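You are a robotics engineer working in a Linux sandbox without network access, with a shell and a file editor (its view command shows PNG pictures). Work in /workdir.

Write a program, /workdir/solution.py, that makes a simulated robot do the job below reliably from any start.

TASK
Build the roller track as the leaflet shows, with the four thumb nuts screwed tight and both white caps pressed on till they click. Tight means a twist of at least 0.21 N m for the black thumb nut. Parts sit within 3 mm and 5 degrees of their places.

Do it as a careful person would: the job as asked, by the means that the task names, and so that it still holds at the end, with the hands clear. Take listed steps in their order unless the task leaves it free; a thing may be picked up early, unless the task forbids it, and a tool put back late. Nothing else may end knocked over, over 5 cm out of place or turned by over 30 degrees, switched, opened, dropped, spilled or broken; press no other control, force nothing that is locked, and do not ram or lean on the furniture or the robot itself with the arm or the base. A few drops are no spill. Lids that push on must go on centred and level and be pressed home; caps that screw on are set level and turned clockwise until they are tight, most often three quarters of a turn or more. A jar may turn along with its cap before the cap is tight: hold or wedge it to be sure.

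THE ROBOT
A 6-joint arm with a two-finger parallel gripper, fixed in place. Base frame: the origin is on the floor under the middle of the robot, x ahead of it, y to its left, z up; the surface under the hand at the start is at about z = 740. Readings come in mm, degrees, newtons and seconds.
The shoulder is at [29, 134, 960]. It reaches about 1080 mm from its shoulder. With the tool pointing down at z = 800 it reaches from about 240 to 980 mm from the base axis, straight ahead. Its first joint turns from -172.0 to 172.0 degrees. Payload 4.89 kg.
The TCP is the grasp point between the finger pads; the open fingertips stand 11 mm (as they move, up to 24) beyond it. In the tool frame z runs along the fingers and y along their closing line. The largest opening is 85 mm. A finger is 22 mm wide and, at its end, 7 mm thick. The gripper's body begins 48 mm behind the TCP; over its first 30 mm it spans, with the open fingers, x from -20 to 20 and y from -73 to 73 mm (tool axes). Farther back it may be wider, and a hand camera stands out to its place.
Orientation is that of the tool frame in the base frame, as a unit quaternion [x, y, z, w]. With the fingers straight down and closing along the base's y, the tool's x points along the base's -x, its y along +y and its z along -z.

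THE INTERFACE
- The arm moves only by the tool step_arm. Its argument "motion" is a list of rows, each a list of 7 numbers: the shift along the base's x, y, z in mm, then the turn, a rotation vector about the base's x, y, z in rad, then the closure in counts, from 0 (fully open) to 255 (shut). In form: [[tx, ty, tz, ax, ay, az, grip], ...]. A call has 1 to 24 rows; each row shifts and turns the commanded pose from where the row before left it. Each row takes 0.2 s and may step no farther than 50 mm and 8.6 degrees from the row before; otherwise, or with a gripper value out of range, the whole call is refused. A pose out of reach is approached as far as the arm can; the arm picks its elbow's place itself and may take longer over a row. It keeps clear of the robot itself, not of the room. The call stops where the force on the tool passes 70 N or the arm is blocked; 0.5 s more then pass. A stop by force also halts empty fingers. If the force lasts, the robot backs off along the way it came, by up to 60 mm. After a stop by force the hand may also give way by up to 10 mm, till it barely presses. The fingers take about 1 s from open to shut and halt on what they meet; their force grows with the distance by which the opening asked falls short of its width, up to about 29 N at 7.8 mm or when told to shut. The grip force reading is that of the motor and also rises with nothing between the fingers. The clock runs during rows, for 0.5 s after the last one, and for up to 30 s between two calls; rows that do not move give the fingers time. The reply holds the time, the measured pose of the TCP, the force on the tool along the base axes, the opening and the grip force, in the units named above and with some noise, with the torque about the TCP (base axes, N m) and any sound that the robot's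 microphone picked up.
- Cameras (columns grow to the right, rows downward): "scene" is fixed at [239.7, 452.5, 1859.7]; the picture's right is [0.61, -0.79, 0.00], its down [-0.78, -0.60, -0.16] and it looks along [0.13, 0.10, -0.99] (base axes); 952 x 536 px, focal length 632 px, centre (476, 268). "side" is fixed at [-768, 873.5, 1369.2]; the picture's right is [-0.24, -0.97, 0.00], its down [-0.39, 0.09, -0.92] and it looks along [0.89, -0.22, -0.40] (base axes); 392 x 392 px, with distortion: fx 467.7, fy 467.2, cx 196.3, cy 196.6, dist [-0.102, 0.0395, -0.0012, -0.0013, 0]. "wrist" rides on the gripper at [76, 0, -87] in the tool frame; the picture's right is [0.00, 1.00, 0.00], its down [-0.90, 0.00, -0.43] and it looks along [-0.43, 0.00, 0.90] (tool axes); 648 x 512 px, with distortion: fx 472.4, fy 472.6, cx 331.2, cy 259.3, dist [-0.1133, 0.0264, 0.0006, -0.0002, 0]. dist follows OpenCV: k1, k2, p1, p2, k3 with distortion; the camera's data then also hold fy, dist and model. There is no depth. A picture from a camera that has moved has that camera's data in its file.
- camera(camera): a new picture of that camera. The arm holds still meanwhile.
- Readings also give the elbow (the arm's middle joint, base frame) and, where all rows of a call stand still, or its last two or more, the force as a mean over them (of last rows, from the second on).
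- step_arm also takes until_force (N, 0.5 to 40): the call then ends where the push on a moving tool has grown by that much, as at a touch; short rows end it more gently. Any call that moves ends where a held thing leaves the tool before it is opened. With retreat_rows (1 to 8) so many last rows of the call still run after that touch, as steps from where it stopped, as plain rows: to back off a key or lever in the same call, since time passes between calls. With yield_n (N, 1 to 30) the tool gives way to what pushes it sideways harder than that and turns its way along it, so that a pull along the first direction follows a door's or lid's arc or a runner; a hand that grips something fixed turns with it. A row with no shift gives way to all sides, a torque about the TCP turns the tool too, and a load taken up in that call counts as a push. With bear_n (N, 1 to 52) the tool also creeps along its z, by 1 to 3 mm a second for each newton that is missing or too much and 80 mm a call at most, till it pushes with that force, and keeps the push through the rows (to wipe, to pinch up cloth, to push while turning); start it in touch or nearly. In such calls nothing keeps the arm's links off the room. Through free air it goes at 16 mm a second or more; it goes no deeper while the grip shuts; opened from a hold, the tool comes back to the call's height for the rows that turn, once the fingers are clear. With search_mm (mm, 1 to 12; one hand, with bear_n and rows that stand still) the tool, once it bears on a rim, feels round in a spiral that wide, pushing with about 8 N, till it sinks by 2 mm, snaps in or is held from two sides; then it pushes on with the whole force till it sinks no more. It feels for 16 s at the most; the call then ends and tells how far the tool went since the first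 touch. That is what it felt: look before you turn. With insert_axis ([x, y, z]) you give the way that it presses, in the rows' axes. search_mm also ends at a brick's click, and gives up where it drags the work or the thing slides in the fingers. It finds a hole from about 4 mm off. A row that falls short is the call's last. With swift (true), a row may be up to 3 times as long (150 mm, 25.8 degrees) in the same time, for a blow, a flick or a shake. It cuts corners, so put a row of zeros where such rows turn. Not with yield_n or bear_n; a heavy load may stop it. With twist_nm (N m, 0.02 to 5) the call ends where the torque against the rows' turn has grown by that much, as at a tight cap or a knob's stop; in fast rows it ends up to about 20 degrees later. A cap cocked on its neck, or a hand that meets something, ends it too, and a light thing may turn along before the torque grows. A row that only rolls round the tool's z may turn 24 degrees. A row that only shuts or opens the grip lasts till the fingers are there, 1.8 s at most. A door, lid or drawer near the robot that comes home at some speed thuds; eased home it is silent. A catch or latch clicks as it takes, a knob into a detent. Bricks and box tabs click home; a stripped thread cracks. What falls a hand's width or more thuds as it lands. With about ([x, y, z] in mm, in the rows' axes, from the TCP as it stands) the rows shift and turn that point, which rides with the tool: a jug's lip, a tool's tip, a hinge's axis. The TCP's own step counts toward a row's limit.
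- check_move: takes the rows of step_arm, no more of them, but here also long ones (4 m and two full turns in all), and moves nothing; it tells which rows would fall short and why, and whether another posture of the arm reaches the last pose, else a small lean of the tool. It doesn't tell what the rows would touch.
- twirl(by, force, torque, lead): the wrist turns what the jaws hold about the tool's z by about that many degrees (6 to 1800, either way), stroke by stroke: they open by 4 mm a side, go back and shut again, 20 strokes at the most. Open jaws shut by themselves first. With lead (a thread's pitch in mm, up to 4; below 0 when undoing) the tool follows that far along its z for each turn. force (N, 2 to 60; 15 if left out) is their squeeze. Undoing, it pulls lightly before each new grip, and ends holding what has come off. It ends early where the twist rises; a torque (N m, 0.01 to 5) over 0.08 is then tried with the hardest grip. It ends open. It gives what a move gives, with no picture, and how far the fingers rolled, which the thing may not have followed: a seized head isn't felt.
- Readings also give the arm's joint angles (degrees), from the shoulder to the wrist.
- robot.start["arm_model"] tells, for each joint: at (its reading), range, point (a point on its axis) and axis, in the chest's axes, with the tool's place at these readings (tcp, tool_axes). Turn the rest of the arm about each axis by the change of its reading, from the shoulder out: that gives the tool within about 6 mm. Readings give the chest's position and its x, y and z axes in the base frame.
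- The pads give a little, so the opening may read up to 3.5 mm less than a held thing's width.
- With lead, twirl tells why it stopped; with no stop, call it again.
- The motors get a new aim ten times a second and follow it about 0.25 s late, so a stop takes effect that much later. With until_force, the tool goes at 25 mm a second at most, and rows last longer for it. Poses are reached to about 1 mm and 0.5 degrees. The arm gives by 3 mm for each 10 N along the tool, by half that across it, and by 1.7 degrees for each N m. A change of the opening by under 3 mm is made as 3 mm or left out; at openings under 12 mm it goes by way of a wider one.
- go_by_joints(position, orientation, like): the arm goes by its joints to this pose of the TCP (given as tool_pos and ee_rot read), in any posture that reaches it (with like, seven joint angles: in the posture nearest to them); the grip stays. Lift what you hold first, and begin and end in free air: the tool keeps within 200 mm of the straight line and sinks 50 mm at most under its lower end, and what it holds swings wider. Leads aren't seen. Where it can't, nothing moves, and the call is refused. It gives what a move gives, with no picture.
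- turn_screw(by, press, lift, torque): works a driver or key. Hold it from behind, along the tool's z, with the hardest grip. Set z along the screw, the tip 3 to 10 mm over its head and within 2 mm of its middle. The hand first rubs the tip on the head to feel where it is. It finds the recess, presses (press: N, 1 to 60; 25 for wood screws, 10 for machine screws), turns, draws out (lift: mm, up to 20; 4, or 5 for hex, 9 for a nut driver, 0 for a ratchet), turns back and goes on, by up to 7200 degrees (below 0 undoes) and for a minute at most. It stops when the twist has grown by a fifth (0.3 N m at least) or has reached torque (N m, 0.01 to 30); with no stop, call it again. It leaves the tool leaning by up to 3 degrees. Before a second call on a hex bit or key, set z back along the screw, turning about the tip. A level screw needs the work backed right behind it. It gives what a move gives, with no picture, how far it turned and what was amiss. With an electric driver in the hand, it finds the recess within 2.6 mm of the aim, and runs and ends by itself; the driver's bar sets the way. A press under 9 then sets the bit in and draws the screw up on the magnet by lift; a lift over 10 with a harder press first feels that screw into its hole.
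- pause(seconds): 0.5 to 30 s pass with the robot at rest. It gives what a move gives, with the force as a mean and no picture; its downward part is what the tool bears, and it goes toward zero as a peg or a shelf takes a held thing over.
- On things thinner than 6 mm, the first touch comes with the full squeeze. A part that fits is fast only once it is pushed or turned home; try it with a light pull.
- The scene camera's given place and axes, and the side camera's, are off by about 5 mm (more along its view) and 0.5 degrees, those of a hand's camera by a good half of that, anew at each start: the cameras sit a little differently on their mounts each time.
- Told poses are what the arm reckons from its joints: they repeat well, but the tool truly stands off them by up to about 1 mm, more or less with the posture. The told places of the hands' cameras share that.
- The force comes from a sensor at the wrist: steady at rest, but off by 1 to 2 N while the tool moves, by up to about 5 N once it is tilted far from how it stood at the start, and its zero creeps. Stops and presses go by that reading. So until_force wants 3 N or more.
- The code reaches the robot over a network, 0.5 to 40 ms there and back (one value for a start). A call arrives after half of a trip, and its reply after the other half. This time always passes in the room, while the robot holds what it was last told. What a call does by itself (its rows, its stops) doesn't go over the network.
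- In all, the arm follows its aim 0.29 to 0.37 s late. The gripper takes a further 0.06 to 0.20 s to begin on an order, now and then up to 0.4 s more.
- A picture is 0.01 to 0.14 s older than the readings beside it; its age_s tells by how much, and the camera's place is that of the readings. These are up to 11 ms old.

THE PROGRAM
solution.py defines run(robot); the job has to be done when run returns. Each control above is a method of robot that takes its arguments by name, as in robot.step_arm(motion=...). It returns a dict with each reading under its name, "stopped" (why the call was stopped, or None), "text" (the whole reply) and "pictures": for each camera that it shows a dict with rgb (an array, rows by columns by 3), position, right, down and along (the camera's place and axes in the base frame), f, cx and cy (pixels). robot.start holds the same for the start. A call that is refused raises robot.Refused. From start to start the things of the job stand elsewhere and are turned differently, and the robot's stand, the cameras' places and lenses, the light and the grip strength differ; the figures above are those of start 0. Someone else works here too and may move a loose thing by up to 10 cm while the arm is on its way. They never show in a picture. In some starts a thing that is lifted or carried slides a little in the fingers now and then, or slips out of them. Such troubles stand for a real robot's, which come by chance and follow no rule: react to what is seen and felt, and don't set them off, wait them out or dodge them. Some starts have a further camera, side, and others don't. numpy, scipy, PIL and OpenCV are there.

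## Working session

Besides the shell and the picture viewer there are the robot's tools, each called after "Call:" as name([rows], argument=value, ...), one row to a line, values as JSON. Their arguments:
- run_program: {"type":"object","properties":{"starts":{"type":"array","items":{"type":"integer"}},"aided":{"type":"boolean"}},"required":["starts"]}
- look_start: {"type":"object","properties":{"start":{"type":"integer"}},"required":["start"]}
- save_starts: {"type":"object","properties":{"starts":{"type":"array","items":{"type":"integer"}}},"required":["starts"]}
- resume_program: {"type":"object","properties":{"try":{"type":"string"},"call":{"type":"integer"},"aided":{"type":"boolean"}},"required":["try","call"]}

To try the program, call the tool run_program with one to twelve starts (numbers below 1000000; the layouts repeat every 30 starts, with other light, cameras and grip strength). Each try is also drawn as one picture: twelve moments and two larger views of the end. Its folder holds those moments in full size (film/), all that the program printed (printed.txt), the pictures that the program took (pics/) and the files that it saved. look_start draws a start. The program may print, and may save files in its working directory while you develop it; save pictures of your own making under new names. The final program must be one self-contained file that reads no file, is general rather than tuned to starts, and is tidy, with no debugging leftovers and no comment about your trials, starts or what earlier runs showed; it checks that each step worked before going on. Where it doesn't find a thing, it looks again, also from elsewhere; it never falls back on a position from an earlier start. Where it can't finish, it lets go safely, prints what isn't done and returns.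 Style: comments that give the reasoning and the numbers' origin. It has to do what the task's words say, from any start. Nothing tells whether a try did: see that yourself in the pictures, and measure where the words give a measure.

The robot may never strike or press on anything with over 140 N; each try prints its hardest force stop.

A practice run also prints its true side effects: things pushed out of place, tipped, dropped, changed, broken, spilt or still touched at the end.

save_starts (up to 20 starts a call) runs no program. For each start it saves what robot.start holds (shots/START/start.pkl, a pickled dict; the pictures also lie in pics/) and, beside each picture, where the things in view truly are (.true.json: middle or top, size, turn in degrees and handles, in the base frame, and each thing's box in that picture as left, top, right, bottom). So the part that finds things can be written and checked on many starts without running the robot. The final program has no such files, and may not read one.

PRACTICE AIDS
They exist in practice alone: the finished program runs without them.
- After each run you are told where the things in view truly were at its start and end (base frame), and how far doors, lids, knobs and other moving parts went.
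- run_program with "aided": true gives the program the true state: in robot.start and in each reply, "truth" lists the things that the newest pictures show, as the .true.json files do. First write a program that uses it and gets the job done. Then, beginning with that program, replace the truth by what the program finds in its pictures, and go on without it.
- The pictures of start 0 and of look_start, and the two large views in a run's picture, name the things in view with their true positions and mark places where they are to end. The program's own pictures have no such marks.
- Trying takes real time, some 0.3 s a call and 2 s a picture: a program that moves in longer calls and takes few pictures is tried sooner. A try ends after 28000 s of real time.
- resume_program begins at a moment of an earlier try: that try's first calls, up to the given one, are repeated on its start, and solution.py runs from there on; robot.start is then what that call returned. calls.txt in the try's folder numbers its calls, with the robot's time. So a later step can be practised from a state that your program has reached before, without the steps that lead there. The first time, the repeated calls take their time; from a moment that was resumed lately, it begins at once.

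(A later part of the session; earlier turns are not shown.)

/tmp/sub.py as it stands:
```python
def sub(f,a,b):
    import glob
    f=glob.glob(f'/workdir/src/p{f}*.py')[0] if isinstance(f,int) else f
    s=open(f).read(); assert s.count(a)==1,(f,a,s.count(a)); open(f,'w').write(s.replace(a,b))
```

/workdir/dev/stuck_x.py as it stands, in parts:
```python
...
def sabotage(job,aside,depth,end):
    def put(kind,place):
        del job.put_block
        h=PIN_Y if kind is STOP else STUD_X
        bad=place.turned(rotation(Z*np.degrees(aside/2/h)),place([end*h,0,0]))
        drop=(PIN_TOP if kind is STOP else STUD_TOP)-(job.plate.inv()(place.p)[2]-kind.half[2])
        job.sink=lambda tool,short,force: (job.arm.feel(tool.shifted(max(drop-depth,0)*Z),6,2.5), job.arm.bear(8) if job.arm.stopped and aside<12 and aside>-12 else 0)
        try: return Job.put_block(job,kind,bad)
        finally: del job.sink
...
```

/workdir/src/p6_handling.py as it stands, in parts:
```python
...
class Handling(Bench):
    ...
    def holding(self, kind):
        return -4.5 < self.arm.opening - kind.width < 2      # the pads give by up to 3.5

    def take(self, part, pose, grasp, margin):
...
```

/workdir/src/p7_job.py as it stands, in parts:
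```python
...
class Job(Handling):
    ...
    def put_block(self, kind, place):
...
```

Call:
run_program(starts=[2,8,12,6], aided=true)

```text
start 2: the program ran to its end; ended at 217 s after 93 calls; force stops 0; side effects: none; picture: runs/044_start2/film.png
truly, at the start (base frame, mm): notched rail middle [412.0, 653.0, 764.0], turned -135.0 degrees; guide bar middle [338.0, 734.0, 760.0], turned 45.0 degrees; notched rail middle [373.0, 692.0, 764.0], turned 45.0 degrees; guide bar middle [276.0, 741.0, 760.0], turned 44.0 degrees; track roller middle [687.0, 185.0, 766.0], turned 45.0 degrees; track roller middle [726.0, 223.0, 766.0], turned 45.0 degrees; track roller middle [764.0, 262.0, 766.0], turned 45.0 degrees; track roller middle [803.0, 301.0, 766.0], turned 45.0 degrees; track roller middle [842.0, 340.0, 766.0], turned 45.0 degrees; track roller middle [881.0, 379.0, 766.0], turned 45.0 degrees; end stop middle [582.0, 356.0, 775.0], turned 45.0 degrees; black thumb nut middle [470.0, 385.0, 760.0], turned 142.0 degrees; black thumb nut middle [413.0, 505.0, 760.0], turned 40.0 degrees; black thumb nut middle [355.0, 529.0, 760.0], turned -125.0 degrees; black thumb nut middle [504.0, 334.0, 760.0], turned 161.0 degrees; pin cap middle [452.0, 435.0, 760.0], turned -103.0 degrees
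truly, at the end (base frame, mm): notched rail middle [406.0, 660.0, 764.0], turned 45.0 degrees; guide bar middle [338.0, 734.0, 760.0], turned 45.0 degrees; notched rail middle [373.0, 692.0, 764.0], turned 45.0 degrees; guide bar middle [276.0, 741.0, 760.0], turned 44.0 degrees; track roller middle [687.0, 185.0, 766.0], turned 45.0 degrees; track roller middle [726.0, 223.0, 766.0], turned 45.0 degrees; track roller middle [764.0, 262.0, 766.0], turned 45.0 degrees; track roller middle [803.0, 301.0, 766.0], turned 45.0 degrees; track roller middle [842.0, 340.0, 766.0], turned 45.0 degrees; track roller middle [881.0, 379.0, 766.0], turned 45.0 degrees; end stop middle [582.0, 356.0, 775.0], turned 45.0 degrees; black thumb nut middle [470.0, 385.0, 760.0], turned 142.0 degrees; black thumb nut middle [413.0, 505.0, 760.0], turned 40.0 degrees; black thumb nut middle [355.0, 529.0, 760.0], turned -125.0 degrees; black thumb nut middle [504.0, 334.0, 760.0], turned 161.0 degrees; pin cap middle [452.0, 435.0, 760.0], turned -104.0 degrees
-- far rail (16, 26, 1)
far rail: the rail is not down in its place
FAILED AttributeError("'Job' object has no attribute 'put_block'")

start 8: the program ran to its end; ended at 211 s after 93 calls; force stops 0; side effects: none; picture: runs/044_start8/film.png
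truly, at the start (base frame, mm): notched rail middle [271.0, 653.0, 764.0], turned -135.0 degrees; guide bar middle [197.0, 734.0, 760.0], turned 45.0 degrees; notched rail middle [232.0, 692.0, 764.0], turned 45.0 degrees; guide bar middle [132.0, 774.0, 760.0], turned -122.0 degrees; track roller middle [545.0, 185.0, 766.0], turned 45.0 degrees; track roller middle [584.0, 223.0, 766.0], turned 45.0 degrees; track roller middle [623.0, 262.0, 766.0], turned 45.0 degrees; track roller middle [662.0, 301.0, 766.0], turned 45.0 degrees; track roller middle [701.0, 340.0, 766.0], turned 45.0 degrees; track roller middle [740.0, 379.0, 766.0], turned 45.0 degrees; end stop middle [470.0, 351.0, 775.0], turned -146.0 degrees; black thumb nut middle [458.0, 286.0, 760.0], turned 36.0 degrees; black thumb nut middle [245.0, 545.0, 760.0], turned -92.0 degrees; black thumb nut middle [297.0, 433.0, 760.0], turned 156.0 degrees; black thumb nut middle [345.0, 468.0, 760.0], turned 165.0 degrees; pin cap middle [405.0, 347.0, 760.0], turned 131.0 degrees
truly, at the end (base frame, mm): notched rail middle [274.0, 649.0, 764.0], turned -135.0 degrees; guide bar middle [197.0, 734.0, 760.0], turned 45.0 degrees; notched rail middle [232.0, 692.0, 764.0], turned 45.0 degrees; guide bar middle [132.0, 774.0, 760.0], turned -122.0 degrees; track roller middle [545.0, 185.0, 766.0], turned 45.0 degrees; track roller middle [584.0, 223.0, 766.0], turned 45.0 degrees; track roller middle [623.0, 262.0, 766.0], turned 45.0 degrees; track roller middle [662.0, 301.0, 766.0], turned 45.0 degrees; track roller middle [701.0, 340.0, 766.0], turned 45.0 degrees; track roller middle [740.0, 379.0, 766.0], turned 45.0 degrees; end stop middle [470.0, 351.0, 775.0], turned -146.0 degrees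; black thumb nut middle [458.0, 286.0, 760.0], turned 36.0 degrees; black thumb nut middle [245.0, 545.0, 760.0], turned -92.0 degrees; black thumb nut middle [297.0, 433.0, 760.0], turned 156.0 degrees; black thumb nut middle [345.0, 468.0, 760.0], turned 165.0 degrees; pin cap middle [405.0, 347.0, 760.0], turned 131.0 degrees
-- far rail (-16, 10, -1)
far rail: the rail is not down in its place
FAILED AttributeError("'Job' object has no attribute 'put_block'")

start 12: the program ran to its end; ended at 214 s after 92 calls; force stops 0; side effects: none; picture: runs/044_start12/film.png
truly, at the start (base frame, mm): notched rail middle [342.0, 723.0, 764.0], turned -135.0 degrees; guide bar middle [267.0, 805.0, 760.0], turned 45.0 degrees; notched rail middle [303.0, 762.0, 764.0], turned 45.0 degrees; guide bar middle [223.0, 912.0, 759.0], turned 16.0 degrees; track roller middle [616.0, 255.0, 766.0], turned 45.0 degrees; track roller middle [655.0, 294.0, 766.0], turned 45.0 degrees; track roller middle [694.0, 333.0, 766.0], turned 45.0 degrees; track roller middle [733.0, 372.0, 766.0], turned 45.0 degrees; track roller middle [771.0, 411.0, 766.0], turned 45.0 degrees; track roller middle [810.0, 450.0, 766.0], turned 45.0 degrees; end stop middle [511.0, 426.0, 775.0], turned 45.0 degrees; black thumb nut middle [273.0, 570.0, 760.0], turned 107.0 degrees; black thumb nut middle [295.0, 515.0, 751.0], turned 142.0 degrees; black thumb nut middle [369.0, 501.0, 760.0], turned 95.0 degrees; black thumb nut middle [450.0, 501.0, 760.0], turned -81.0 degrees; pin cap middle [382.0, 560.0, 760.0], turned 57.0 degrees
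truly, at the end (base frame, mm): notched rail middle [345.0, 720.0, 764.0], turned 45.0 degrees; guide bar middle [267.0, 805.0, 760.0], turned 45.0 degrees; notched rail middle [303.0, 762.0, 764.0], turned 45.0 degrees; guide bar middle [223.0, 912.0, 759.0], turned 16.0 degrees; track roller middle [616.0, 255.0, 766.0], turned 45.0 degrees; track roller middle [655.0, 294.0, 766.0], turned 45.0 degrees; track roller middle [694.0, 333.0, 766.0], turned 45.0 degrees; track roller middle [733.0, 372.0, 766.0], turned 45.0 degrees; track roller middle [771.0, 411.0, 766.0], turned 45.0 degrees; track roller middle [810.0, 450.0, 766.0], turned 45.0 degrees; end stop middle [511.0, 426.0, 775.0], turned 45.0 degrees; black thumb nut middle [273.0, 570.0, 760.0], turned 107.0 degrees; black thumb nut middle [295.0, 515.0, 751.0], turned 142.0 degrees; black thumb nut middle [369.0, 501.0, 760.0], turned 95.0 degrees; black thumb nut middle [450.0, 501.0, 760.0], turned -81.0 degrees; pin cap middle [382.0, 560.0, 760.0], turned 57.0 degrees
-- far rail (30, 10, 1)
far rail: the rail is not down in its place
FAILED AttributeError("'Job' object has no attribute 'put_block'")

start 6: the program ran to its end; ended at 1160 s after 491 calls; force stops 0; side effects: none; picture: runs/044_start6/film.png
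truly, at the start (base frame, mm): notched rail middle [412.0, 794.0, 764.0], turned -135.0 degrees; guide bar middle [332.0, 861.0, 760.0], turned -140.0 degrees; notched rail middle [373.0, 833.0, 764.0], turned 45.0 degrees; guide bar middle [278.0, 983.0, 748.0], turned 45.0 degrees; track roller middle [687.0, 326.0, 766.0], turned 45.0 degrees; track roller middle [726.0, 365.0, 766.0], turned 45.0 degrees; track roller middle [764.0, 404.0, 766.0], turned 45.0 degrees; track roller middle [803.0, 443.0, 766.0], turned 45.0 degrees; track roller middle [842.0, 482.0, 766.0], turned 45.0 degrees; track roller middle [881.0, 520.0, 766.0], turned 45.0 degrees; end stop middle [582.0, 497.0, 775.0], turned 45.0 degrees; black thumb nut middle [433.0, 585.0, 760.0], turned -114.0 degrees; black thumb nut middle [487.0, 483.0, 760.0], turned -151.0 degrees; black thumb nut middle [556.0, 451.0, 760.0], turned -37.0 degrees; black thumb nut middle [349.0, 653.0, 760.0], turned 166.0 degrees; pin cap middle [433.0, 663.0, 760.0], turned 158.0 degrees
truly, at the end (base frame, mm): notched rail middle [672.0, 741.0, 778.0], turned -48.0 degrees; guide bar middle [332.0, 861.0, 760.0], turned -140.0 degrees; notched rail middle [373.0, 833.0, 764.0], turned 45.0 degrees; guide bar middle [278.0, 983.0, 748.0], turned 45.0 degrees; track roller middle [687.0, 326.0, 766.0], turned 45.0 degrees; track roller middle [726.0, 365.0, 766.0], turned 45.0 degrees; track roller middle [764.0, 404.0, 766.0], turned 45.0 degrees; track roller middle [803.0, 443.0, 766.0], turned 45.0 degrees; track roller middle [842.0, 482.0, 766.0], turned 45.0 degrees; track roller middle [881.0, 520.0, 766.0], turned 45.0 degrees; end stop middle [582.0, 497.0, 775.0], turned 45.0 degrees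; black thumb nut middle [433.0, 585.0, 760.0], turned -114.0 degrees; black thumb nut middle [487.0, 483.0, 760.0], turned -151.0 degrees; black thumb nut middle [556.0, 451.0, 760.0], turned -37.0 degrees; black thumb nut middle [349.0, 653.0, 760.0], turned 166.0 degrees; pin cap middle [433.0, 663.0, 760.0], turned 158.0 degrees
-- far rail (-16, 18, -1)
far rail: the fingers did not get round the rail
far rail: the fingers did not get round the rail
far rail: the fingers did not get round the rail
far rail: the fingers did not get round the rail
far rail: the fingers did not get round the rail
far rail: the fingers did not get round the rail
far rail: the fingers did not get round the rail
far rail: the fingers did not get round the rail
far rail: the fingers did not get round the rail
far rail: the fingers did not get round the rail
far rail: the fingers did not get round the rail
far rail: the fingers did not get round the rail
FAILED Trouble('the far rail could not be fitted')
```

```bash
cd /workdir; sed -n '/> settle/,$p' runs/044_start6/log.txt | grep -v "op 8[45]\|TRUE\|glance" | cut -c1-230 | head -70; grep "< plan" runs/044_start6/log.txt
```

```text
> settle rail 
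> occupant rail 
   #78 t167/227 2  at [ -1.7  81.1 101.2] F [ 0.5  0.1 -1.4] T [0.04 0.07 0.01] op 28.4/0 
  fit[occupant] rail 0.90 [ 0.16 92.6  12.57] [ -0.15  -1.37 176.35] 
  fit[occupant] rail 0.90 [ 0.16 92.6  12.57] [ -0.15  -1.37 176.35] 
< occupant [21.8s] [ 0.16 92.6  12.57] [ -0.15  -1.37 176.35]
> follow_plate
< follow_plate [8.3s] [0. 0. 0.] [0. 0. 0.]
> restage rail
> plan rail  30 2.2
< plan [1.5s] tool [-0.2  87.36 32.31] tilt 15 roll -89 pitch 0 grasp [ 0.    0.   20.43] margin 16
> take rail   16
  fit[take] rail 1.00 [ 0.02 92.25 12.52] [ -0.47  -0.92 176.3 ] d=[ 0.12  0.36 -0.05] [ 0.29  0.21 -0.04]
   #93 t208/264 2  at [ 0.1 76.2 75.7] F [ 0.4 -0.3 -0.3] T [-0.    0.06  0.02] op 34.4/0 
   #94 t210/266 7 {'until_force': 6} at [-0.3 82.8 52.1] F [ 1.3 -0.6 -0.3] T [0.08 0.18 0.06] op 34.4/0 
   #95 t212/267 4 {'until_force': 6} at [-0.9 85.7 39.9] F [ 0.2 -0.2 -0.5] T [0.05 0.04 0.02] op 34.4/0 
   #96 t213/268 2 {'until_force': 6} at [-0.6 87.8 32.4] F [ 0.8 -0.7 -0.5] T [0.11 0.1  0.04] op 34.4/0 
   #97 t214/270 2  at [-0.6 87.8 33.7] F [0.4 0.1 1.1] T [-0.08  0.07  0.02] op 20.0/36 
> let_go rail 16
   #98 t216/272 2  at [ 0.4 88.  31.9] F [ 0.6 -0.6 -0.1] T [0.11 0.16 0.05] op 34.4/0 
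   #99 t217/274 3 {'until_force': 8} at [-1.1 81.6 56.8] F [ 0.4 -0.1 -0.9] T [0.04 0.06 0.02] op 34.4/0 
! take: the fingers did not get round the rail
! restage: the fingers did not get round the rail
! settle: the fingers did not get round the rail
!!! far rail: the fingers did not get round the rail
> recover
   #100 t218/274 2  at [-1.1 81.6 56.8] F [ 0.5 -0.3 -1.2] T [0.09 0.06 0.02] op 34.4/0 
   #101 t221/276 3 {'until_force': 8} at [ -0.8  81.6 102.2] F [-0.1 -0.2 -1.3] T [ 0.07 -0.01  0.  ] op 34.4/0 
> follow_plate
   #102 t222/276 2  at [ -0.8  81.8 102.1] F [-0.  -0.2 -1.1] T [0.06 0.02 0.01] op 34.4/0 
< follow_plate [4.9s] [0. 0. 0.] [0. 0. 0.]
> occupant rail 
  fit[occupant] rail 0.89 [ 0.65 92.67 12.79] [ -0.14  -1.68 176.46] 
  fit[occupant] rail 0.89 [ 0.65 92.67 12.79] [ -0.14  -1.68 176.46] 
< occupant [20.0s] [ 0.65 92.67 12.79] [ -0.14  -1.68 176.46]
> settle rail 
> occupant rail 
  fit[occupant] rail 0.90 [ 0.49 92.65 12.53] [ -0.17  -1.45 176.41] 
  fit[occupant] rail 0.90 [ 0.49 92.65 12.53] [ -0.17  -1.45 176.41] 
< occupant [25.7s] [ 0.49 92.65 12.53] [ -0.17  -1.45 176.41]
> follow_plate
< follow_plate [7.5s] [0. 0. 0.] [0. 0. 0.]
> restage rail
> plan rail  30 2.2
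< plan [0.6s] tool [ 0.14 87.39 32.27] tilt 15 roll 91 pitch 0 grasp [ 0.    0.   20.43] margin 16
> take rail   16
  fit[take] rail 1.00 [ 0.45 92.32 12.71] [ -0.06  -0.74 176.45] d=[0.02 0.33 0.18] [ 0.46 -0.06  0.04]
   #129 t295/341 2  at [-0.1 76.8 76.4] F [ 0.6 -0.3 -0.1] T [0.06 0.04 0.01] op 33.6/0 
   #130 t297/342 7 {'until_force': 6} at [-1.1 81.6 51.9] F [-0.   0.1 -0.3] T [-0.01  0.02  0.01] op 33.6/0 
   #131 t299/343 4 {'until_force': 6} at [ 0.1 86.1 40.2] F [ 0.2 -0.5 -0.2] T [0.06 0.01 0.03] op 33.6/0 
   #132 t300/344 2 {'until_force': 6} at [-0.3 86.9 32.4] F [-0.3 -0.3 -0.1] T [ 0.03 -0.03 -0.01] op 33.6/0 
   #133 t301/346 2  at [-0.3 87.1 33.9] F [-0.   0.2  1.6] T [-0.04 -0.06  0.08] op 20.0/36 
> let_go rail 16
   #134 t303/348 2  at [-0.3 86.9 31.8] F [ 0.2 -0.2 -0.1] T [ 0.08  0.02 -0.01] op 34.4/0 
   #135 t304/349 3 {'until_force': 8} at [-1.  80.8 56.4] F [ 0.9 -0.5 -0.9] T [0.11 0.12 0.02] op 34.4/0 
! take: the fingers did not get round the rail
! restage: the fingers did not get round the rail
! settle: the fingers did not get round the rail
!!! far rail: the fingers did not get round the rail
> recover
   #136 t305/350 2  at [-1.  80.8 56.2] F [ 0.6 -0.6 -0.8] T [0.11 0.06 0.01] op 34.4/0 
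   #137 t308/352 3 {'until_force': 8} at [ -0.9  81.1 102.2] F [ 0.4  0.  -0.6] T [ 0.01  0.05 -0.01] op 34.4/0 
> follow_plate
   #138 t309/352 2  at [ -0.9  81.2 102. ] F [ 0.3 -0.1 -0.8] T [0.1  0.06 0.  ] op 34.4/0 
< follow_plate [5.7s] [0. 0. 0.] [0. 0. 0.]
> occupant rail 
  fit[occupant] rail 0.89 [ 0.54 92.44 12.64] [  0.01  -1.49 176.85] 
  fit[occupant] rail 0.89 [ 0.54 92.44 12.64] [  0.01  -1.49 176.85] 
< occupant [20.5s] [ 0.54 92.44 12.64] [  0.01  -1.49 176.85]
> settle rail 
< plan [1.8s] tool [-220.14  -55.5    15.91] tilt 0 roll 12 pitch 0 grasp [ 0.    0.   17.43] margin 16
< plan [1.5s] tool [-0.2  87.36 32.31] tilt 15 roll -89 pitch 0 grasp [ 0.    0.   20.43] margin 16
< plan [0.6s] tool [ 0.14 87.39 32.27] tilt 15 roll 91 pitch 0 grasp [ 0.    0.   20.43] margin 16
< plan [0.8s] tool [-44.67  89.76  32.39] tilt 15 roll -87 pitch 0 grasp [45.    0.   20.43] margin 16
< plan [0.8s] tool [45.28 84.72 32.42] tilt 15 roll 88 pitch 0 grasp [-45.     0.    20.43] margin 16
< plan [0.8s] tool [44.98 84.02 32.26] tilt 15 roll -92 pitch 0 grasp [-45.     0.    20.43] margin 16
< plan [0.6s] tool [-44.49  89.11  31.85] tilt 15 roll 93 pitch 0 grasp [45.    0.   20.43] margin 16
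< plan [0.4s] tool [ 0.24 86.56 32.06] tilt 15 roll -90 pitch 0 grasp [ 0.    0.   20.43] margin 16
< plan [0.6s] tool [ 0.41 86.01 32.51] tilt 15 roll 90 pitch 0 grasp [ 0.    0.   20.43] margin 16
< plan [1.0s] tool [-44.49  88.17  32.23] tilt 15 roll -87 pitch 0 grasp [45.    0.   20.43] margin 16
< plan [1.0s] tool [45.36 83.93 32.48] tilt 15 roll 87 pitch 0 grasp [-45.     0.    20.43] margin 16
< plan [1.0s] tool [45.45 83.7  32.26] tilt 15 roll -92 pitch 0 grasp [-45.     0.    20.43] margin 16
< plan [0.8s] tool [-44.58  88.29  32.17] tilt 15 roll 93 pitch 0 grasp [45.    0.   20.43] margin 16
```

```bash
cd /workdir; cat > /tmp/e40.py <<'EOF'
import sys; sys.path.insert(0,'/tmp')
from sub import sub
sub(6, '''        return -4.5 < self.arm.opening - kind.width < 2      # the pads give by up to 3.5
''', '''        """The pads give by up to 3.5; a block that sits askew between them reads up to 2.5 wider."""
        return -4.5 < self.arm.opening - kind.width < 3
''')
sub('/workdir/dev/stuck_x.py','''        del job.put_block
''','''        if 'put_block' not in vars(job): return Job.put_block(job,kind,place)
        del job.put_block
''')
EOF
python3 /tmp/e40.py
```

```text
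(no output)
```

Call:
run_program(starts=[2,8,12,6,9,5], aided=true)

```text
start 2: the program ran to its end; ended at 1094 s after 501 calls; force stops 0; side effects: none; picture: runs/045_start2/film.png
truly, at the start (base frame, mm): notched rail middle [412.0, 653.0, 764.0], turned -135.0 degrees; guide bar middle [338.0, 734.0, 760.0], turned 45.0 degrees; notched rail middle [373.0, 692.0, 764.0], turned 45.0 degrees; guide bar middle [276.0, 741.0, 760.0], turned 44.0 degrees; track roller middle [687.0, 185.0, 766.0], turned 45.0 degrees; track roller middle [726.0, 223.0, 766.0], turned 45.0 degrees; track roller middle [764.0, 262.0, 766.0], turned 45.0 degrees; track roller middle [803.0, 301.0, 766.0], turned 45.0 degrees; track roller middle [842.0, 340.0, 766.0], turned 45.0 degrees; track roller middle [881.0, 379.0, 766.0], turned 45.0 degrees; end stop middle [582.0, 356.0, 775.0], turned 45.0 degrees; black thumb nut middle [470.0, 385.0, 760.0], turned 142.0 degrees; black thumb nut middle [413.0, 505.0, 760.0], turned 40.0 degrees; black thumb nut middle [355.0, 529.0, 760.0], turned -125.0 degrees; black thumb nut middle [504.0, 334.0, 760.0], turned 161.0 degrees; pin cap middle [452.0, 435.0, 760.0], turned -103.0 degrees
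truly, at the end (base frame, mm): notched rail middle [667.0, 595.0, 778.0], turned -45.0 degrees; guide bar middle [547.0, 477.0, 798.0], turned -45.0 degrees; notched rail middle [547.0, 476.0, 778.0], turned 135.0 degrees; guide bar middle [667.0, 596.0, 798.0], turned -45.0 degrees; track roller middle [687.0, 185.0, 766.0], turned 45.0 degrees; track roller middle [726.0, 223.0, 766.0], turned 45.0 degrees; track roller middle [764.0, 262.0, 766.0], turned 45.0 degrees; track roller middle [803.0, 301.0, 766.0], turned 45.0 degrees; track roller middle [842.0, 340.0, 766.0], turned 45.0 degrees; track roller middle [881.0, 379.0, 766.0], turned 45.0 degrees; end stop middle [706.0, 437.0, 789.0], turned 135.0 degrees; black thumb nut middle [470.0, 385.0, 760.0], turned 142.0 degrees; black thumb nut middle [413.0, 505.0, 760.0], turned 40.0 degrees; black thumb nut middle [355.0, 529.0, 760.0], turned -125.0 degrees; black thumb nut middle [504.0, 334.0, 760.0], turned 161.0 degrees; pin cap middle [452.0, 435.0, 760.0], turned -103.0 degrees
-- far rail (16, 26, 1)
far rail: the rail is not down in its place
-- near rail (30, 18, -1)
near rail: the rail is not down in its place
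-- far guide bar (-16, 10, -1)
far guide bar: the guide bar is not down in its place
-- near guide bar (7, 10, 1)
near guide bar: the part has slipped out of the fingers
-- end stop (7, 10, -1)
end stop: the end stop did not find the posts

start 8: the program ran to its end; ended at 1058 s after 493 calls; force stops 0; side effects: none; picture: runs/045_start8/film.png
truly, at the start (base frame, mm): notched rail middle [271.0, 653.0, 764.0], turned -135.0 degrees; guide bar middle [197.0, 734.0, 760.0], turned 45.0 degrees; notched rail middle [232.0, 692.0, 764.0], turned 45.0 degrees; guide bar middle [132.0, 774.0, 760.0], turned -122.0 degrees; track roller middle [545.0, 185.0, 766.0], turned 45.0 degrees; track roller middle [584.0, 223.0, 766.0], turned 45.0 degrees; track roller middle [623.0, 262.0, 766.0], turned 45.0 degrees; track roller middle [662.0, 301.0, 766.0], turned 45.0 degrees; track roller middle [701.0, 340.0, 766.0], turned 45.0 degrees; track roller middle [740.0, 379.0, 766.0], turned 45.0 degrees; end stop middle [470.0, 351.0, 775.0], turned -146.0 degrees; black thumb nut middle [458.0, 286.0, 760.0], turned 36.0 degrees; black thumb nut middle [245.0, 545.0, 760.0], turned -92.0 degrees; black thumb nut middle [297.0, 433.0, 760.0], turned 156.0 degrees; black thumb nut middle [345.0, 468.0, 760.0], turned 165.0 degrees; pin cap middle [405.0, 347.0, 760.0], turned 131.0 degrees
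truly, at the end (base frame, mm): notched rail middle [526.0, 597.0, 778.0], turned -45.0 degrees; guide bar middle [526.0, 597.0, 798.0], turned -45.0 degrees; notched rail middle [405.0, 476.0, 778.0], turned 135.0 degrees; guide bar middle [405.0, 477.0, 798.0], turned -45.0 degrees; track roller middle [545.0, 185.0, 766.0], turned 45.0 degrees; track roller middle [584.0, 223.0, 766.0], turned 45.0 degrees; track roller middle [623.0, 262.0, 766.0], turned 45.0 degrees; track roller middle [662.0, 301.0, 766.0], turned 45.0 degrees; track roller middle [701.0, 340.0, 766.0], turned 45.0 degrees; track roller middle [740.0, 379.0, 766.0], turned 45.0 degrees; end stop middle [565.0, 438.0, 789.0], turned -45.0 degrees; black thumb nut middle [458.0, 286.0, 760.0], turned 36.0 degrees; black thumb nut middle [245.0, 545.0, 760.0], turned -92.0 degrees; black thumb nut middle [297.0, 433.0, 760.0], turned 156.0 degrees; black thumb nut middle [345.0, 468.0, 760.0], turned 165.0 degrees; pin cap middle [405.0, 347.0, 760.0], turned 131.0 degrees
-- far rail (-16, 10, -1)
far rail: the rail is not down in its place
-- near rail (16, 18, -1)
near rail: the rail is not down in its place
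-- far guide bar (-7, 10, -1)
-- near guide bar (-16, 10, 1)
near guide bar: the guide bar is not down in its place
-- end stop (16, 10, 1)
end stop: the end stop is not down in its place

start 12: the program ran to its end; ended at 3499 s after 1464 calls; force stops 0; side effects: none; picture: runs/045_start12/film.png
truly, at the start (base frame, mm): notched rail middle [342.0, 723.0, 764.0], turned -135.0 degrees; guide bar middle [267.0, 805.0, 760.0], turned 45.0 degrees; notched rail middle [303.0, 762.0, 764.0], turned 45.0 degrees; guide bar middle [223.0, 912.0, 759.0], turned 16.0 degrees; track roller middle [616.0, 255.0, 766.0], turned 45.0 degrees; track roller middle [655.0, 294.0, 766.0], turned 45.0 degrees; track roller middle [694.0, 333.0, 766.0], turned 45.0 degrees; track roller middle [733.0, 372.0, 766.0], turned 45.0 degrees; track roller middle [771.0, 411.0, 766.0], turned 45.0 degrees; track roller middle [810.0, 450.0, 766.0], turned 45.0 degrees; end stop middle [511.0, 426.0, 775.0], turned 45.0 degrees; black thumb nut middle [273.0, 570.0, 760.0], turned 107.0 degrees; black thumb nut middle [295.0, 515.0, 751.0], turned 142.0 degrees; black thumb nut middle [369.0, 501.0, 760.0], turned 95.0 degrees; black thumb nut middle [450.0, 501.0, 760.0], turned -81.0 degrees; pin cap middle [382.0, 560.0, 760.0], turned 57.0 degrees
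truly, at the end (base frame, mm): notched rail middle [657.0, 707.0, 752.0], turned -40.0 degrees; guide bar middle [267.0, 805.0, 760.0], turned 45.0 degrees; notched rail middle [595.0, 668.0, 778.0], turned -45.0 degrees; guide bar middle [222.0, 913.0, 759.0], turned 16.0 degrees; track roller middle [616.0, 255.0, 766.0], turned 45.0 degrees; track roller middle [655.0, 294.0, 766.0], turned 45.0 degrees; track roller middle [694.0, 333.0, 766.0], turned 45.0 degrees; track roller middle [733.0, 372.0, 766.0], turned 45.0 degrees; track roller middle [771.0, 411.0, 766.0], turned 45.0 degrees; track roller middle [810.0, 450.0, 766.0], turned 45.0 degrees; end stop middle [511.0, 426.0, 775.0], turned 45.0 degrees; black thumb nut middle [273.0, 570.0, 760.0], turned 107.0 degrees; black thumb nut middle [294.0, 515.0, 751.0], turned 142.0 degrees; black thumb nut middle [369.0, 501.0, 760.0], turned 95.0 degrees; black thumb nut middle [450.0, 501.0, 760.0], turned -81.0 degrees; pin cap middle [382.0, 560.0, 760.0], turned 58.0 degrees
-- far rail (30, 10, 1)
far rail: the rail is caught on something
far rail: the rail is caught on something
far rail: the rail is not down in its place
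far rail: the rail is not down in its place
far rail: the rail is not down in its place
far rail: the rail is caught on something
far rail: the rail is caught on something
far rail: the rail is not down in its place
far rail: the rail is caught on something
-- near rail (16, 10, 1)
near rail: there is no rail that can be taken
near rail: there is no rail that can be taken
near rail: there is no rail that can be taken
near rail: there is no rail that can be taken
near rail: there is no rail that can be taken
near rail: there is no rail that can be taken
near rail: there is no rail that can be taken
near rail: there is no rail that can be taken
near rail: there is no rail that can be taken
near rail: there is no rail that can be taken
near rail: there is no rail that can be taken
near rail: there is no rail that can be taken
FAILED Trouble('the near rail could not be fitted')

start 6: the program ran to its end; ended at 1165 s after 483 calls; force stops 0; side effects: rt rail0 is still touched; picture: runs/045_start6/film.png
truly, at the start (base frame, mm): notched rail middle [412.0, 794.0, 764.0], turned -135.0 degrees; guide bar middle [332.0, 861.0, 760.0], turned -140.0 degrees; notched rail middle [373.0, 833.0, 764.0], turned 45.0 degrees; guide bar middle [278.0, 983.0, 748.0], turned 45.0 degrees; track roller middle [687.0, 326.0, 766.0], turned 45.0 degrees; track roller middle [726.0, 365.0, 766.0], turned 45.0 degrees; track roller middle [764.0, 404.0, 766.0], turned 45.0 degrees; track roller middle [803.0, 443.0, 766.0], turned 45.0 degrees; track roller middle [842.0, 482.0, 766.0], turned 45.0 degrees; track roller middle [881.0, 520.0, 766.0], turned 45.0 degrees; end stop middle [582.0, 497.0, 775.0], turned 45.0 degrees; black thumb nut middle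 [433.0, 585.0, 760.0], turned -114.0 degrees; black thumb nut middle [487.0, 483.0, 760.0], turned -151.0 degrees; black thumb nut middle [556.0, 451.0, 760.0], turned -37.0 degrees; black thumb nut middle [349.0, 653.0, 760.0], turned 166.0 degrees; pin cap middle [433.0, 663.0, 760.0], turned 158.0 degrees
truly, at the end (base frame, mm): notched rail middle [671.0, 744.0, 781.0], turned -47.0 degrees; guide bar middle [331.0, 860.0, 760.0], turned -140.0 degrees; notched rail middle [373.0, 833.0, 764.0], turned 45.0 degrees; guide bar middle [278.0, 983.0, 748.0], turned 45.0 degrees; track roller middle [686.0, 326.0, 766.0], turned 45.0 degrees; track roller middle [725.0, 365.0, 766.0], turned 45.0 degrees; track roller middle [764.0, 404.0, 766.0], turned 45.0 degrees; track roller middle [803.0, 443.0, 766.0], turned 45.0 degrees; track roller middle [842.0, 481.0, 766.0], turned 45.0 degrees; track roller middle [881.0, 520.0, 766.0], turned 45.0 degrees; end stop middle [582.0, 497.0, 775.0], turned 45.0 degrees; black thumb nut middle [433.0, 585.0, 760.0], turned -114.0 degrees; black thumb nut middle [487.0, 483.0, 760.0], turned -151.0 degrees; black thumb nut middle [556.0, 451.0, 760.0], turned -37.0 degrees; black thumb nut middle [349.0, 653.0, 760.0], turned 167.0 degrees; pin cap middle [433.0, 662.0, 760.0], turned 158.0 degrees
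-- far rail (-16, 18, -1)
far rail: the rail is caught on something
far rail: the rail is caught on something
far rail: the rail is caught on something
far rail: the rail is caught on something
far rail: the rail is caught on something
far rail: the rail is caught on something
far rail: the rail is caught on something
far rail: the rail is caught on something
far rail: the rail is caught on something
far rail: the rail is caught on something
far rail: the rail is caught on something
far rail: the rail is caught on something
FAILED Trouble('the far rail could not be fitted')

start 9: the program ran to its end; ended at 2435 s after 959 calls; force stops 0; side effects: rt rail1 is still touched; picture: runs/045_start9/film.png
truly, at the start (base frame, mm): notched rail middle [483.0, 723.0, 764.0], turned -135.0 degrees; guide bar middle [342.0, 874.0, 760.0], turned -135.0 degrees; notched rail middle [444.0, 762.0, 764.0], turned 45.0 degrees; guide bar middle [442.0, 852.0, 760.0], turned 39.0 degrees; track roller middle [757.0, 255.0, 766.0], turned 45.0 degrees; track roller middle [796.0, 294.0, 766.0], turned 45.0 degrees; track roller middle [835.0, 333.0, 766.0], turned 45.0 degrees; track roller middle [874.0, 372.0, 766.0], turned 45.0 degrees; track roller middle [913.0, 411.0, 766.0], turned 45.0 degrees; track roller middle [952.0, 450.0, 766.0], turned 45.0 degrees; end stop middle [653.0, 426.0, 775.0], turned 45.0 degrees; black thumb nut middle [482.0, 587.0, 760.0], turned 87.0 degrees; black thumb nut middle [494.0, 453.0, 755.0], turned 137.0 degrees; black thumb nut middle [518.0, 434.0, 753.0], turned 138.0 degrees; black thumb nut middle [565.0, 513.0, 760.0], turned -1.0 degrees; pin cap middle [586.0, 436.0, 760.0], turned 50.0 degrees
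truly, at the end (base frame, mm): notched rail middle [775.0, 697.0, 773.0], turned -64.0 degrees; guide bar middle [343.0, 874.0, 760.0], turned -135.0 degrees; notched rail middle [737.0, 669.0, 797.0], turned -44.0 degrees; guide bar middle [443.0, 852.0, 760.0], turned 39.0 degrees; track roller middle [758.0, 256.0, 766.0], turned 45.0 degrees; track roller middle [797.0, 295.0, 766.0], turned 45.0 degrees; track roller middle [836.0, 333.0, 766.0], turned 45.0 degrees; track roller middle [875.0, 372.0, 766.0], turned 45.0 degrees; track roller middle [914.0, 411.0, 766.0], turned 45.0 degrees; track roller middle [953.0, 450.0, 766.0], turned 45.0 degrees; end stop middle [653.0, 427.0, 775.0], turned 45.0 degrees; black thumb nut middle [483.0, 587.0, 760.0], turned 88.0 degrees; black thumb nut middle [495.0, 452.0, 754.0], turned 137.0 degrees; black thumb nut middle [518.0, 433.0, 750.0], turned 144.0 degrees; black thumb nut middle [566.0, 513.0, 760.0], turned -1.0 degrees; pin cap middle [587.0, 437.0, 760.0], turned 50.0 degrees
-- far rail (-7, 10, -1)
far rail: the rail is caught on something
far rail: the fingers did not get round the rail
far rail: the rail is caught on something
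far rail: the fingers did not get round the rail
far rail: the rail is caught on something
far rail: the part has slipped out of the fingers
far rail: the rail is caught on something
far rail: the rail is caught on something
far rail: the rail is caught on something
far rail: the rail is caught on something
far rail: the rail is caught on something
far rail: the rail is caught on something
FAILED Trouble('the far rail could not be fitted')

start 5: the program ran to its end; ended at 908 s after 431 calls; force stops 0; side effects: none; picture: runs/045_start5/film.png
truly, at the start (base frame, mm): notched rail middle [342.0, 794.0, 764.0], turned -135.0 degrees; guide bar middle [267.0, 875.0, 760.0], turned 45.0 degrees; notched rail middle [303.0, 833.0, 764.0], turned 45.0 degrees; guide bar middle [189.0, 952.0, 759.0], turned 67.0 degrees; track roller middle [616.0, 326.0, 766.0], turned 45.0 degrees; track roller middle [655.0, 365.0, 766.0], turned 45.0 degrees; track roller middle [694.0, 404.0, 766.0], turned 45.0 degrees; track roller middle [733.0, 443.0, 766.0], turned 45.0 degrees; track roller middle [771.0, 482.0, 766.0], turned 45.0 degrees; track roller middle [810.0, 520.0, 766.0], turned 45.0 degrees; end stop middle [532.0, 463.0, 775.0], turned -140.0 degrees; black thumb nut middle [331.0, 684.0, 760.0], turned -45.0 degrees; black thumb nut middle [336.0, 616.0, 760.0], turned -45.0 degrees; black thumb nut middle [280.0, 629.0, 760.0], turned -121.0 degrees; black thumb nut middle [423.0, 513.0, 760.0], turned -164.0 degrees; pin cap middle [520.0, 392.0, 760.0], turned 97.0 degrees
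truly, at the end (base frame, mm): notched rail middle [597.0, 737.0, 778.0], turned -45.0 degrees; guide bar middle [595.0, 737.0, 798.0], turned 135.0 degrees; notched rail middle [476.0, 618.0, 778.0], turned 135.0 degrees; guide bar middle [476.0, 618.0, 798.0], turned 135.0 degrees; track roller middle [616.0, 326.0, 766.0], turned 45.0 degrees; track roller middle [655.0, 365.0, 766.0], turned 45.0 degrees; track roller middle [694.0, 404.0, 766.0], turned 45.0 degrees; track roller middle [733.0, 443.0, 766.0], turned 45.0 degrees; track roller middle [771.0, 482.0, 766.0], turned 45.0 degrees; track roller middle [810.0, 520.0, 766.0], turned 45.0 degrees; end stop middle [636.0, 578.0, 789.0], turned -45.0 degrees; black thumb nut middle [331.0, 684.0, 760.0], turned -45.0 degrees; black thumb nut middle [336.0, 616.0, 760.0], turned -45.0 degrees; black thumb nut middle [280.0, 629.0, 760.0], turned -121.0 degrees; black thumb nut middle [423.0, 513.0, 760.0], turned -164.0 degrees; pin cap middle [520.0, 392.0, 760.0], turned 97.0 degrees
-- far rail (-7, 10, 1)
-- near rail (-7, 10, 1)
-- far guide bar (-16, 18, 1)
far guide bar: the guide bar is not down in its place
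-- near guide bar (16, 18, -1)
near guide bar: the guide bar is not down in its place
-- end stop (-30, 26, 1)
end stop: the end stop is not down in its place
```

```bash
cd /workdir; echo == 6; sed -n '/> restage/,$p' runs/045_start6/log.txt | grep -v "op 8[45]\|TRUE\|glance" | cut -c1-230 | head -24; tail -22 runs/045_start6/log.txt | cut -c1-200| head -8; echo == 12;  sed -n '/> restage/,$p' runs/045_start12/log.txt | grep -v "op 8[45]\|TRUE\|glance" | cut -c1-230 | head -30; grep "< occupant\|< inspect\|^!!!" runs/045_start12/log.txt | cut -c1-150 | head -60
```

```text
== 6
> restage rail
> plan rail  30 2.2
< plan [1.3s] tool [-1.3  88.58 42.69] tilt 18 roll -89 pitch 0 grasp [ 0.    0.   17.43] margin 16
> take rail   16
  fit[take] rail 1.00 [ 0.13 92.98 25.86] [ -7.99   6.55 175.86] d=[ 0.41  0.54 -0.22] [-0.09  0.03 -0.04]
   #69 t184/270 2  at [-1.8 75.5 85.3] F [ 0.4 -1.3 -0.1] T [0.14 0.06 0.02] op 33.6/0 
   #70 t186/271 7 {'until_force': 6} at [-2.2 81.8 62.3] F [ 0.8 -1.2  0.1] T [0.15 0.11 0.05] op 33.6/0 
   #71 t187/272 4 {'until_force': 6} at [-1.5 86.6 50.9] F [ 0.4 -0.8  0.1] T [0.11 0.06 0.04] op 33.6/0 
   #72 t188/273 3 {'until_force': 6} at [-1.5 88.8 42.8] F [ 0.9 -1.5  0. ] T [0.21 0.11 0.05] op 33.6/0 
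   #73 t190/275 2  at [-1.9 88.2 45. ] F [ 0.4 -2.3  1.6] T [ 0.04  0.1  -0.16] op 20.8/36 
   #74 t192/279 4 {'until_force': 8} at [-0.5 86.4 70.9] F [ 0.3 -3.  -0.9] T [-0.3   0.07 -0.23] op 20.0/35 stopped in row 2: FORCE
! take: the rail is caught on something
! restage: the rail is caught on something
! settle: the rail is caught on something
!!! far rail: the rail is caught on something
> recover
   #75 t193/281 2  at [-0.8 87.  69.9] F [ 0.4 -4.5 -1.1] T [-0.45  0.14 -0.57] op 20.0/36 
   #76 t194/283 3 {'until_force': 8} at [-1.7 86.1 76.3] F [-2.3 -1.4 -6.1] T [-0.37  0.07 -0.06] op 20.0/36 stopped in row 2: FORCE
> let_go rail
   #77 t195/284 2  at [-1.5 88.6 77.4] F [-0.1 -1.3 -1.8] T [0.17 0.01 0.05] op 24.8/0 
   #78 t197/285 3 {'until_force': 8} at [ -1.5  81.4 100.9] F [ 0.8 -1.2 -1. ] T [0.18 0.07 0.03] op 24.8/0 
   #79 t198/287 2 {'until_force': 8} at [ -1.5  81.2 122.4] F [ 0.6 -1.1 -1. ] T [0.18 0.06 0.05] op 24.8/0 
> follow_plate
   #80 t200/287 2  at [ -1.5  81.2 122.3] F [ 0.6 -1.  -1.2] T [0.16 0.11 0.06] op 24.8/0 
> take rail   16
   #476 t1155/1118 17  at [-47.7  77.3  75.9] F [-0.5 -0.1 -0.9] T [ 0.02 -0.06 -0.02] op 84.8/0 
  fit[take] rail 1.00 [-2.04 92.35 12.69] [  0.04  -0.75 177.92] d=[0.05 0.51 0.06] [ 0.39 -0.02  0.  ]
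    TRUE-est (own axes) [ 0.8  0.2 -0.3] {'yaw': -47.0, 'tilt': 0, 'foot_top_z': [766.0, 790.0]}
   #478 t1157/1120 2  at [-47.6  77.3  75.9] F [-0.6  0.  -0.8] T [-0.06 -0.04 -0.02] op 34.4/0 
   #479 t1159/1122 7 {'until_force': 6} at [-47.1  83.9  51.7] F [-0.1 -0.4 -0.5] T [ 0.06 -0.01  0.03] op 34.4/0 
   #480 t1160/1123 4 {'until_force': 6} at [-47.1  87.2  40.6] F [-0.4 -0.4 -0.9] T [ 0.09 -0.06  0.  ] op 34.4/0 
   #481 t1162/1123 3 {'until_force': 6} at [-47.5  89.2  32.2] F [-1.1 -0.4  0. ] T [ 0.03 -0.16 -0.03] op 34.4/0 
== 12
> restage rail
> plan rail  30 2.2
< plan [0.9s] tool [ -2.81 110.24  28.33] tilt 3 roll 77 pitch 0 grasp [ 0.    0.   17.43] margin 16
> take rail   16
  fit[take] rail 0.97 [ -2.79 109.45  11.19] [  -0.26   -4.81 -169.94] d=[-0.1  -0.21  0.27] [-0.12  0.27 -0.02]
   #67 t169/212 2  at [ -3.7 113.1  73.5] F [ 0.1 -0.  -0.3] T [-0.03  0.01  0.04] op 34.5/0 
   #68 t171/213 7 {'until_force': 6} at [ -2.5 111.5  48.5] F [-0.1  0.   0. ] T [ 0.01 -0.01  0.03] op 34.5/0 
   #69 t173/214 4 {'until_force': 6} at [ -2.5 110.3  36.8] F [ 0.5  0.1 -0.2] T [-0.01  0.07  0.03] op 34.5/0 
   #70 t174/215 3 {'until_force': 6} at [ -3.2 109.9  28.3] F [0.3 0.3 0.2] T [-0.02  0.05  0.04] op 34.5/0 
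   #71 t176/218 2  at [ -3.  109.9  28.3] F [0.1 0.6 0.3] T [-0.04  0.01  0.02] op 17.9/44 
   #72 t178/224 4 {'until_force': 8} at [ -2.8 104.6  73.5] F [0.5 0.4 2.9] T [-0.04  0.54 -0.01] op 17.9/45 stopped in row 3: FORCE
! take: the rail is caught on something
! restage: the rail is caught on something
! settle: the rail is caught on something
!!! far rail: the rail is caught on something
> recover
   #73 t179/226 2  at [ -3.1 103.5  73.4] F [0.2 1.3 2.7] T [ 0.02  0.6  -0.18] op 17.9/45 
   #74 t181/228 2 {'until_force': 8} at [ -3.  103.4 103.4] F [-0.1 -0.1 -2. ] T [0.   0.   0.02] op 17.9/45 
   #75 t183/229 4  at [ -3.5 110.2  66.8] F [ 0.3 -0.1 -1.3] T [0.04 0.02 0.04] op 17.9/45 
   #76 t185/233 7 {'until_force': 4} at [ -3.2 110.5  39.6] F [ 0.1 -0.5 -0.5] T [0.07 0.03 0.06] op 17.9/45 
   #77 t186/235 3 {'until_force': 4} at [ -2.8 110.   28.5] F [-0.3 -0.3  1.5] T [-0.05  0.01  0.07] op 17.9/45 
> let_go rail
   #78 t188/237 2  at [ -2.8 110.   27.4] F [-0.2  0.5  0.5] T [-0.1  -0.03  0.02] op 25.2/0 
   #79 t189/238 3 {'until_force': 8} at [ -3.5 112.5  52. ] F [-0.1 -0.3 -0.3] T [ 0.05 -0.02  0.02] op 25.2/0 
   #80 t192/240 3 {'until_force': 8} at [ -2.8 112.   97.7] F [-0.1  0.7 -1.1] T [-0.11 -0.03  0.  ] op 25.2/0 
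> follow_plate
   #81 t193/241 2  at [ -2.8 112.   97.5] F [-0.2  0.7 -0.8] T [-0.15 -0.06  0.01] op 25.2/0 
< follow_plate [5.9s] [0. 0. 0.] [0. 0. 0.]
> occupant rail 
  fit[occupant] rail 0.87 [ -2.66 109.    11.11] [  -1.13   -5.11 -169.95] 
!!! -- far rail (30, 10, 1)
< inspect [41.4s] True [-220.06  -55.11   -2.41] [-0.09 -0.06 89.99]
< occupant [20.6s] [ -2.85 109.21  10.93] [  -0.65   -5.03 -169.91]
!!! far rail: the rail is caught on something
< occupant [15.3s] [ -2.66 109.    11.11] [  -1.13   -5.11 -169.95]
< occupant [17.5s] [ -2.68 109.    11.08] [  -1.09   -5.13 -169.96]
!!! far rail: the rail is caught on something
< occupant [21.3s] [ -2.38 108.81  10.94] [  -0.77   -5.3  -169.98]
< occupant [24.4s] None
!!! far rail: the rail is not down in its place
< occupant [17.3s] [ -2.47 108.94  10.84] [  -0.77   -5.13 -170.01]
< occupant [15.3s] None
!!! far rail: the rail is not down in its place
< occupant [13.8s] [  6.3  110.33  10.86] [  -0.75   -5.1  -170.  ]
< occupant [18.1s] None
!!! far rail: the rail is not down in its place
< occupant [13.5s] [  6.15 110.48  10.81] [  -0.72   -5.31 -169.98]
< occupant [27.6s] [ -2.51 108.88  10.87] [  -0.75   -5.17 -170.01]
!!! far rail: the rail is caught on something
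< occupant [19.3s] [ -2.05 108.71  11.29] [  -0.99   -5.   -169.97]
< occupant [20.3s] [ -2.09 108.78  11.06] [  -0.93   -5.09 -169.97]
!!! far rail: the rail is caught on something
< occupant [15.8s] None
< inspect [40.1s] True [-274.99  -55.09   -2.31] [  0.09  -0.12 -90.  ]
< occupant [17.5s] [ 0.09 84.28 33.23] [  -6.45   -0.5  -179.66]
< occupant [16.8s] [-0.19 84.23 32.22] [  -6.17    6.66 -179.73]
< occupant [15.8s] [ 0.14 84.45 32.15] [  -6.23    6.63 -179.73]
< occupant [16.6s] [-0.14 84.42 32.24] [  -6.21    6.72 -179.74]
< occupant [13.8s] [-0.07 84.52 31.93] [  -6.19    6.72 -179.74]
!!! far rail: the rail is not down in its place
< occupant [12.1s] [ -3.43 111.78  10.97] [  -0.71   -4.91 -168.67]
< occupant [15.3s] [ -3.32 111.61  10.84] [  -0.7    -5.08 -168.63]
!!! far rail: the rail is caught on something
< occupant [11.0s] None
< inspect [30.8s] True [-244.49  -55.16   -2.48] [  0.09  -0.14 -90.02]
< occupant [14.3s] [-1.41 84.96 11.78] [  0.07  -0.77 179.97]
!!! -- near rail (16, 10, 1)
< inspect [16.8s] False [  1.87 106.68  22.95] [2.48 3.26 7.02]
< inspect [16.5s] False [-6.04 99.42 29.74] [ 1.72 -4.83  0.69]
!!! near rail: there is no rail that can be taken
< occupant [11.6s] None
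< inspect [17.3s] False [  2.43 106.8   22.83] [4.88 3.46 6.81]
< inspect [14.6s] False [  2.44 106.65  22.12] [4.81 4.76 7.79]
< inspect [11.4s] False [ 14.19 112.09  33.35] [21.12  0.65  4.98]
!!! near rail: there is no rail that can be taken
< occupant [9.7s] None
< inspect [11.9s] False [  2.38 116.91  26.24] [18.02  3.33  6.2 ]
< inspect [11.4s] False [  1.82 108.04  21.62] [3.82 6.03 9.09]
< inspect [11.3s] False [  6.13 114.38  30.14] [20.3   0.21  4.8 ]
!!! near rail: there is no rail that can be taken
< occupant [8.3s] None
< inspect [12.3s] False [  0.81 105.39  24.21] [4.42 3.31 6.97]
< inspect [13.1s] False [  2.06 104.36  22.42] [3.73 3.55 7.12]
< inspect [13.9s] False [ 11.51 103.73  27.96] [ 2.7   8.97 13.04]
!!! near rail: there is no rail that can be taken
< occupant [11.0s] None
< inspect [15.6s] False [  1.42 110.09  28.35] [38.1   4.97  5.42]
< inspect [13.4s] False [  3.69 104.75  21.77] [2.66 3.3  7.14]
< inspect [15.9s] False [  5.79 106.33  26.46] [5.28 2.8  6.88]
!!! near rail: there is no rail that can be taken
```

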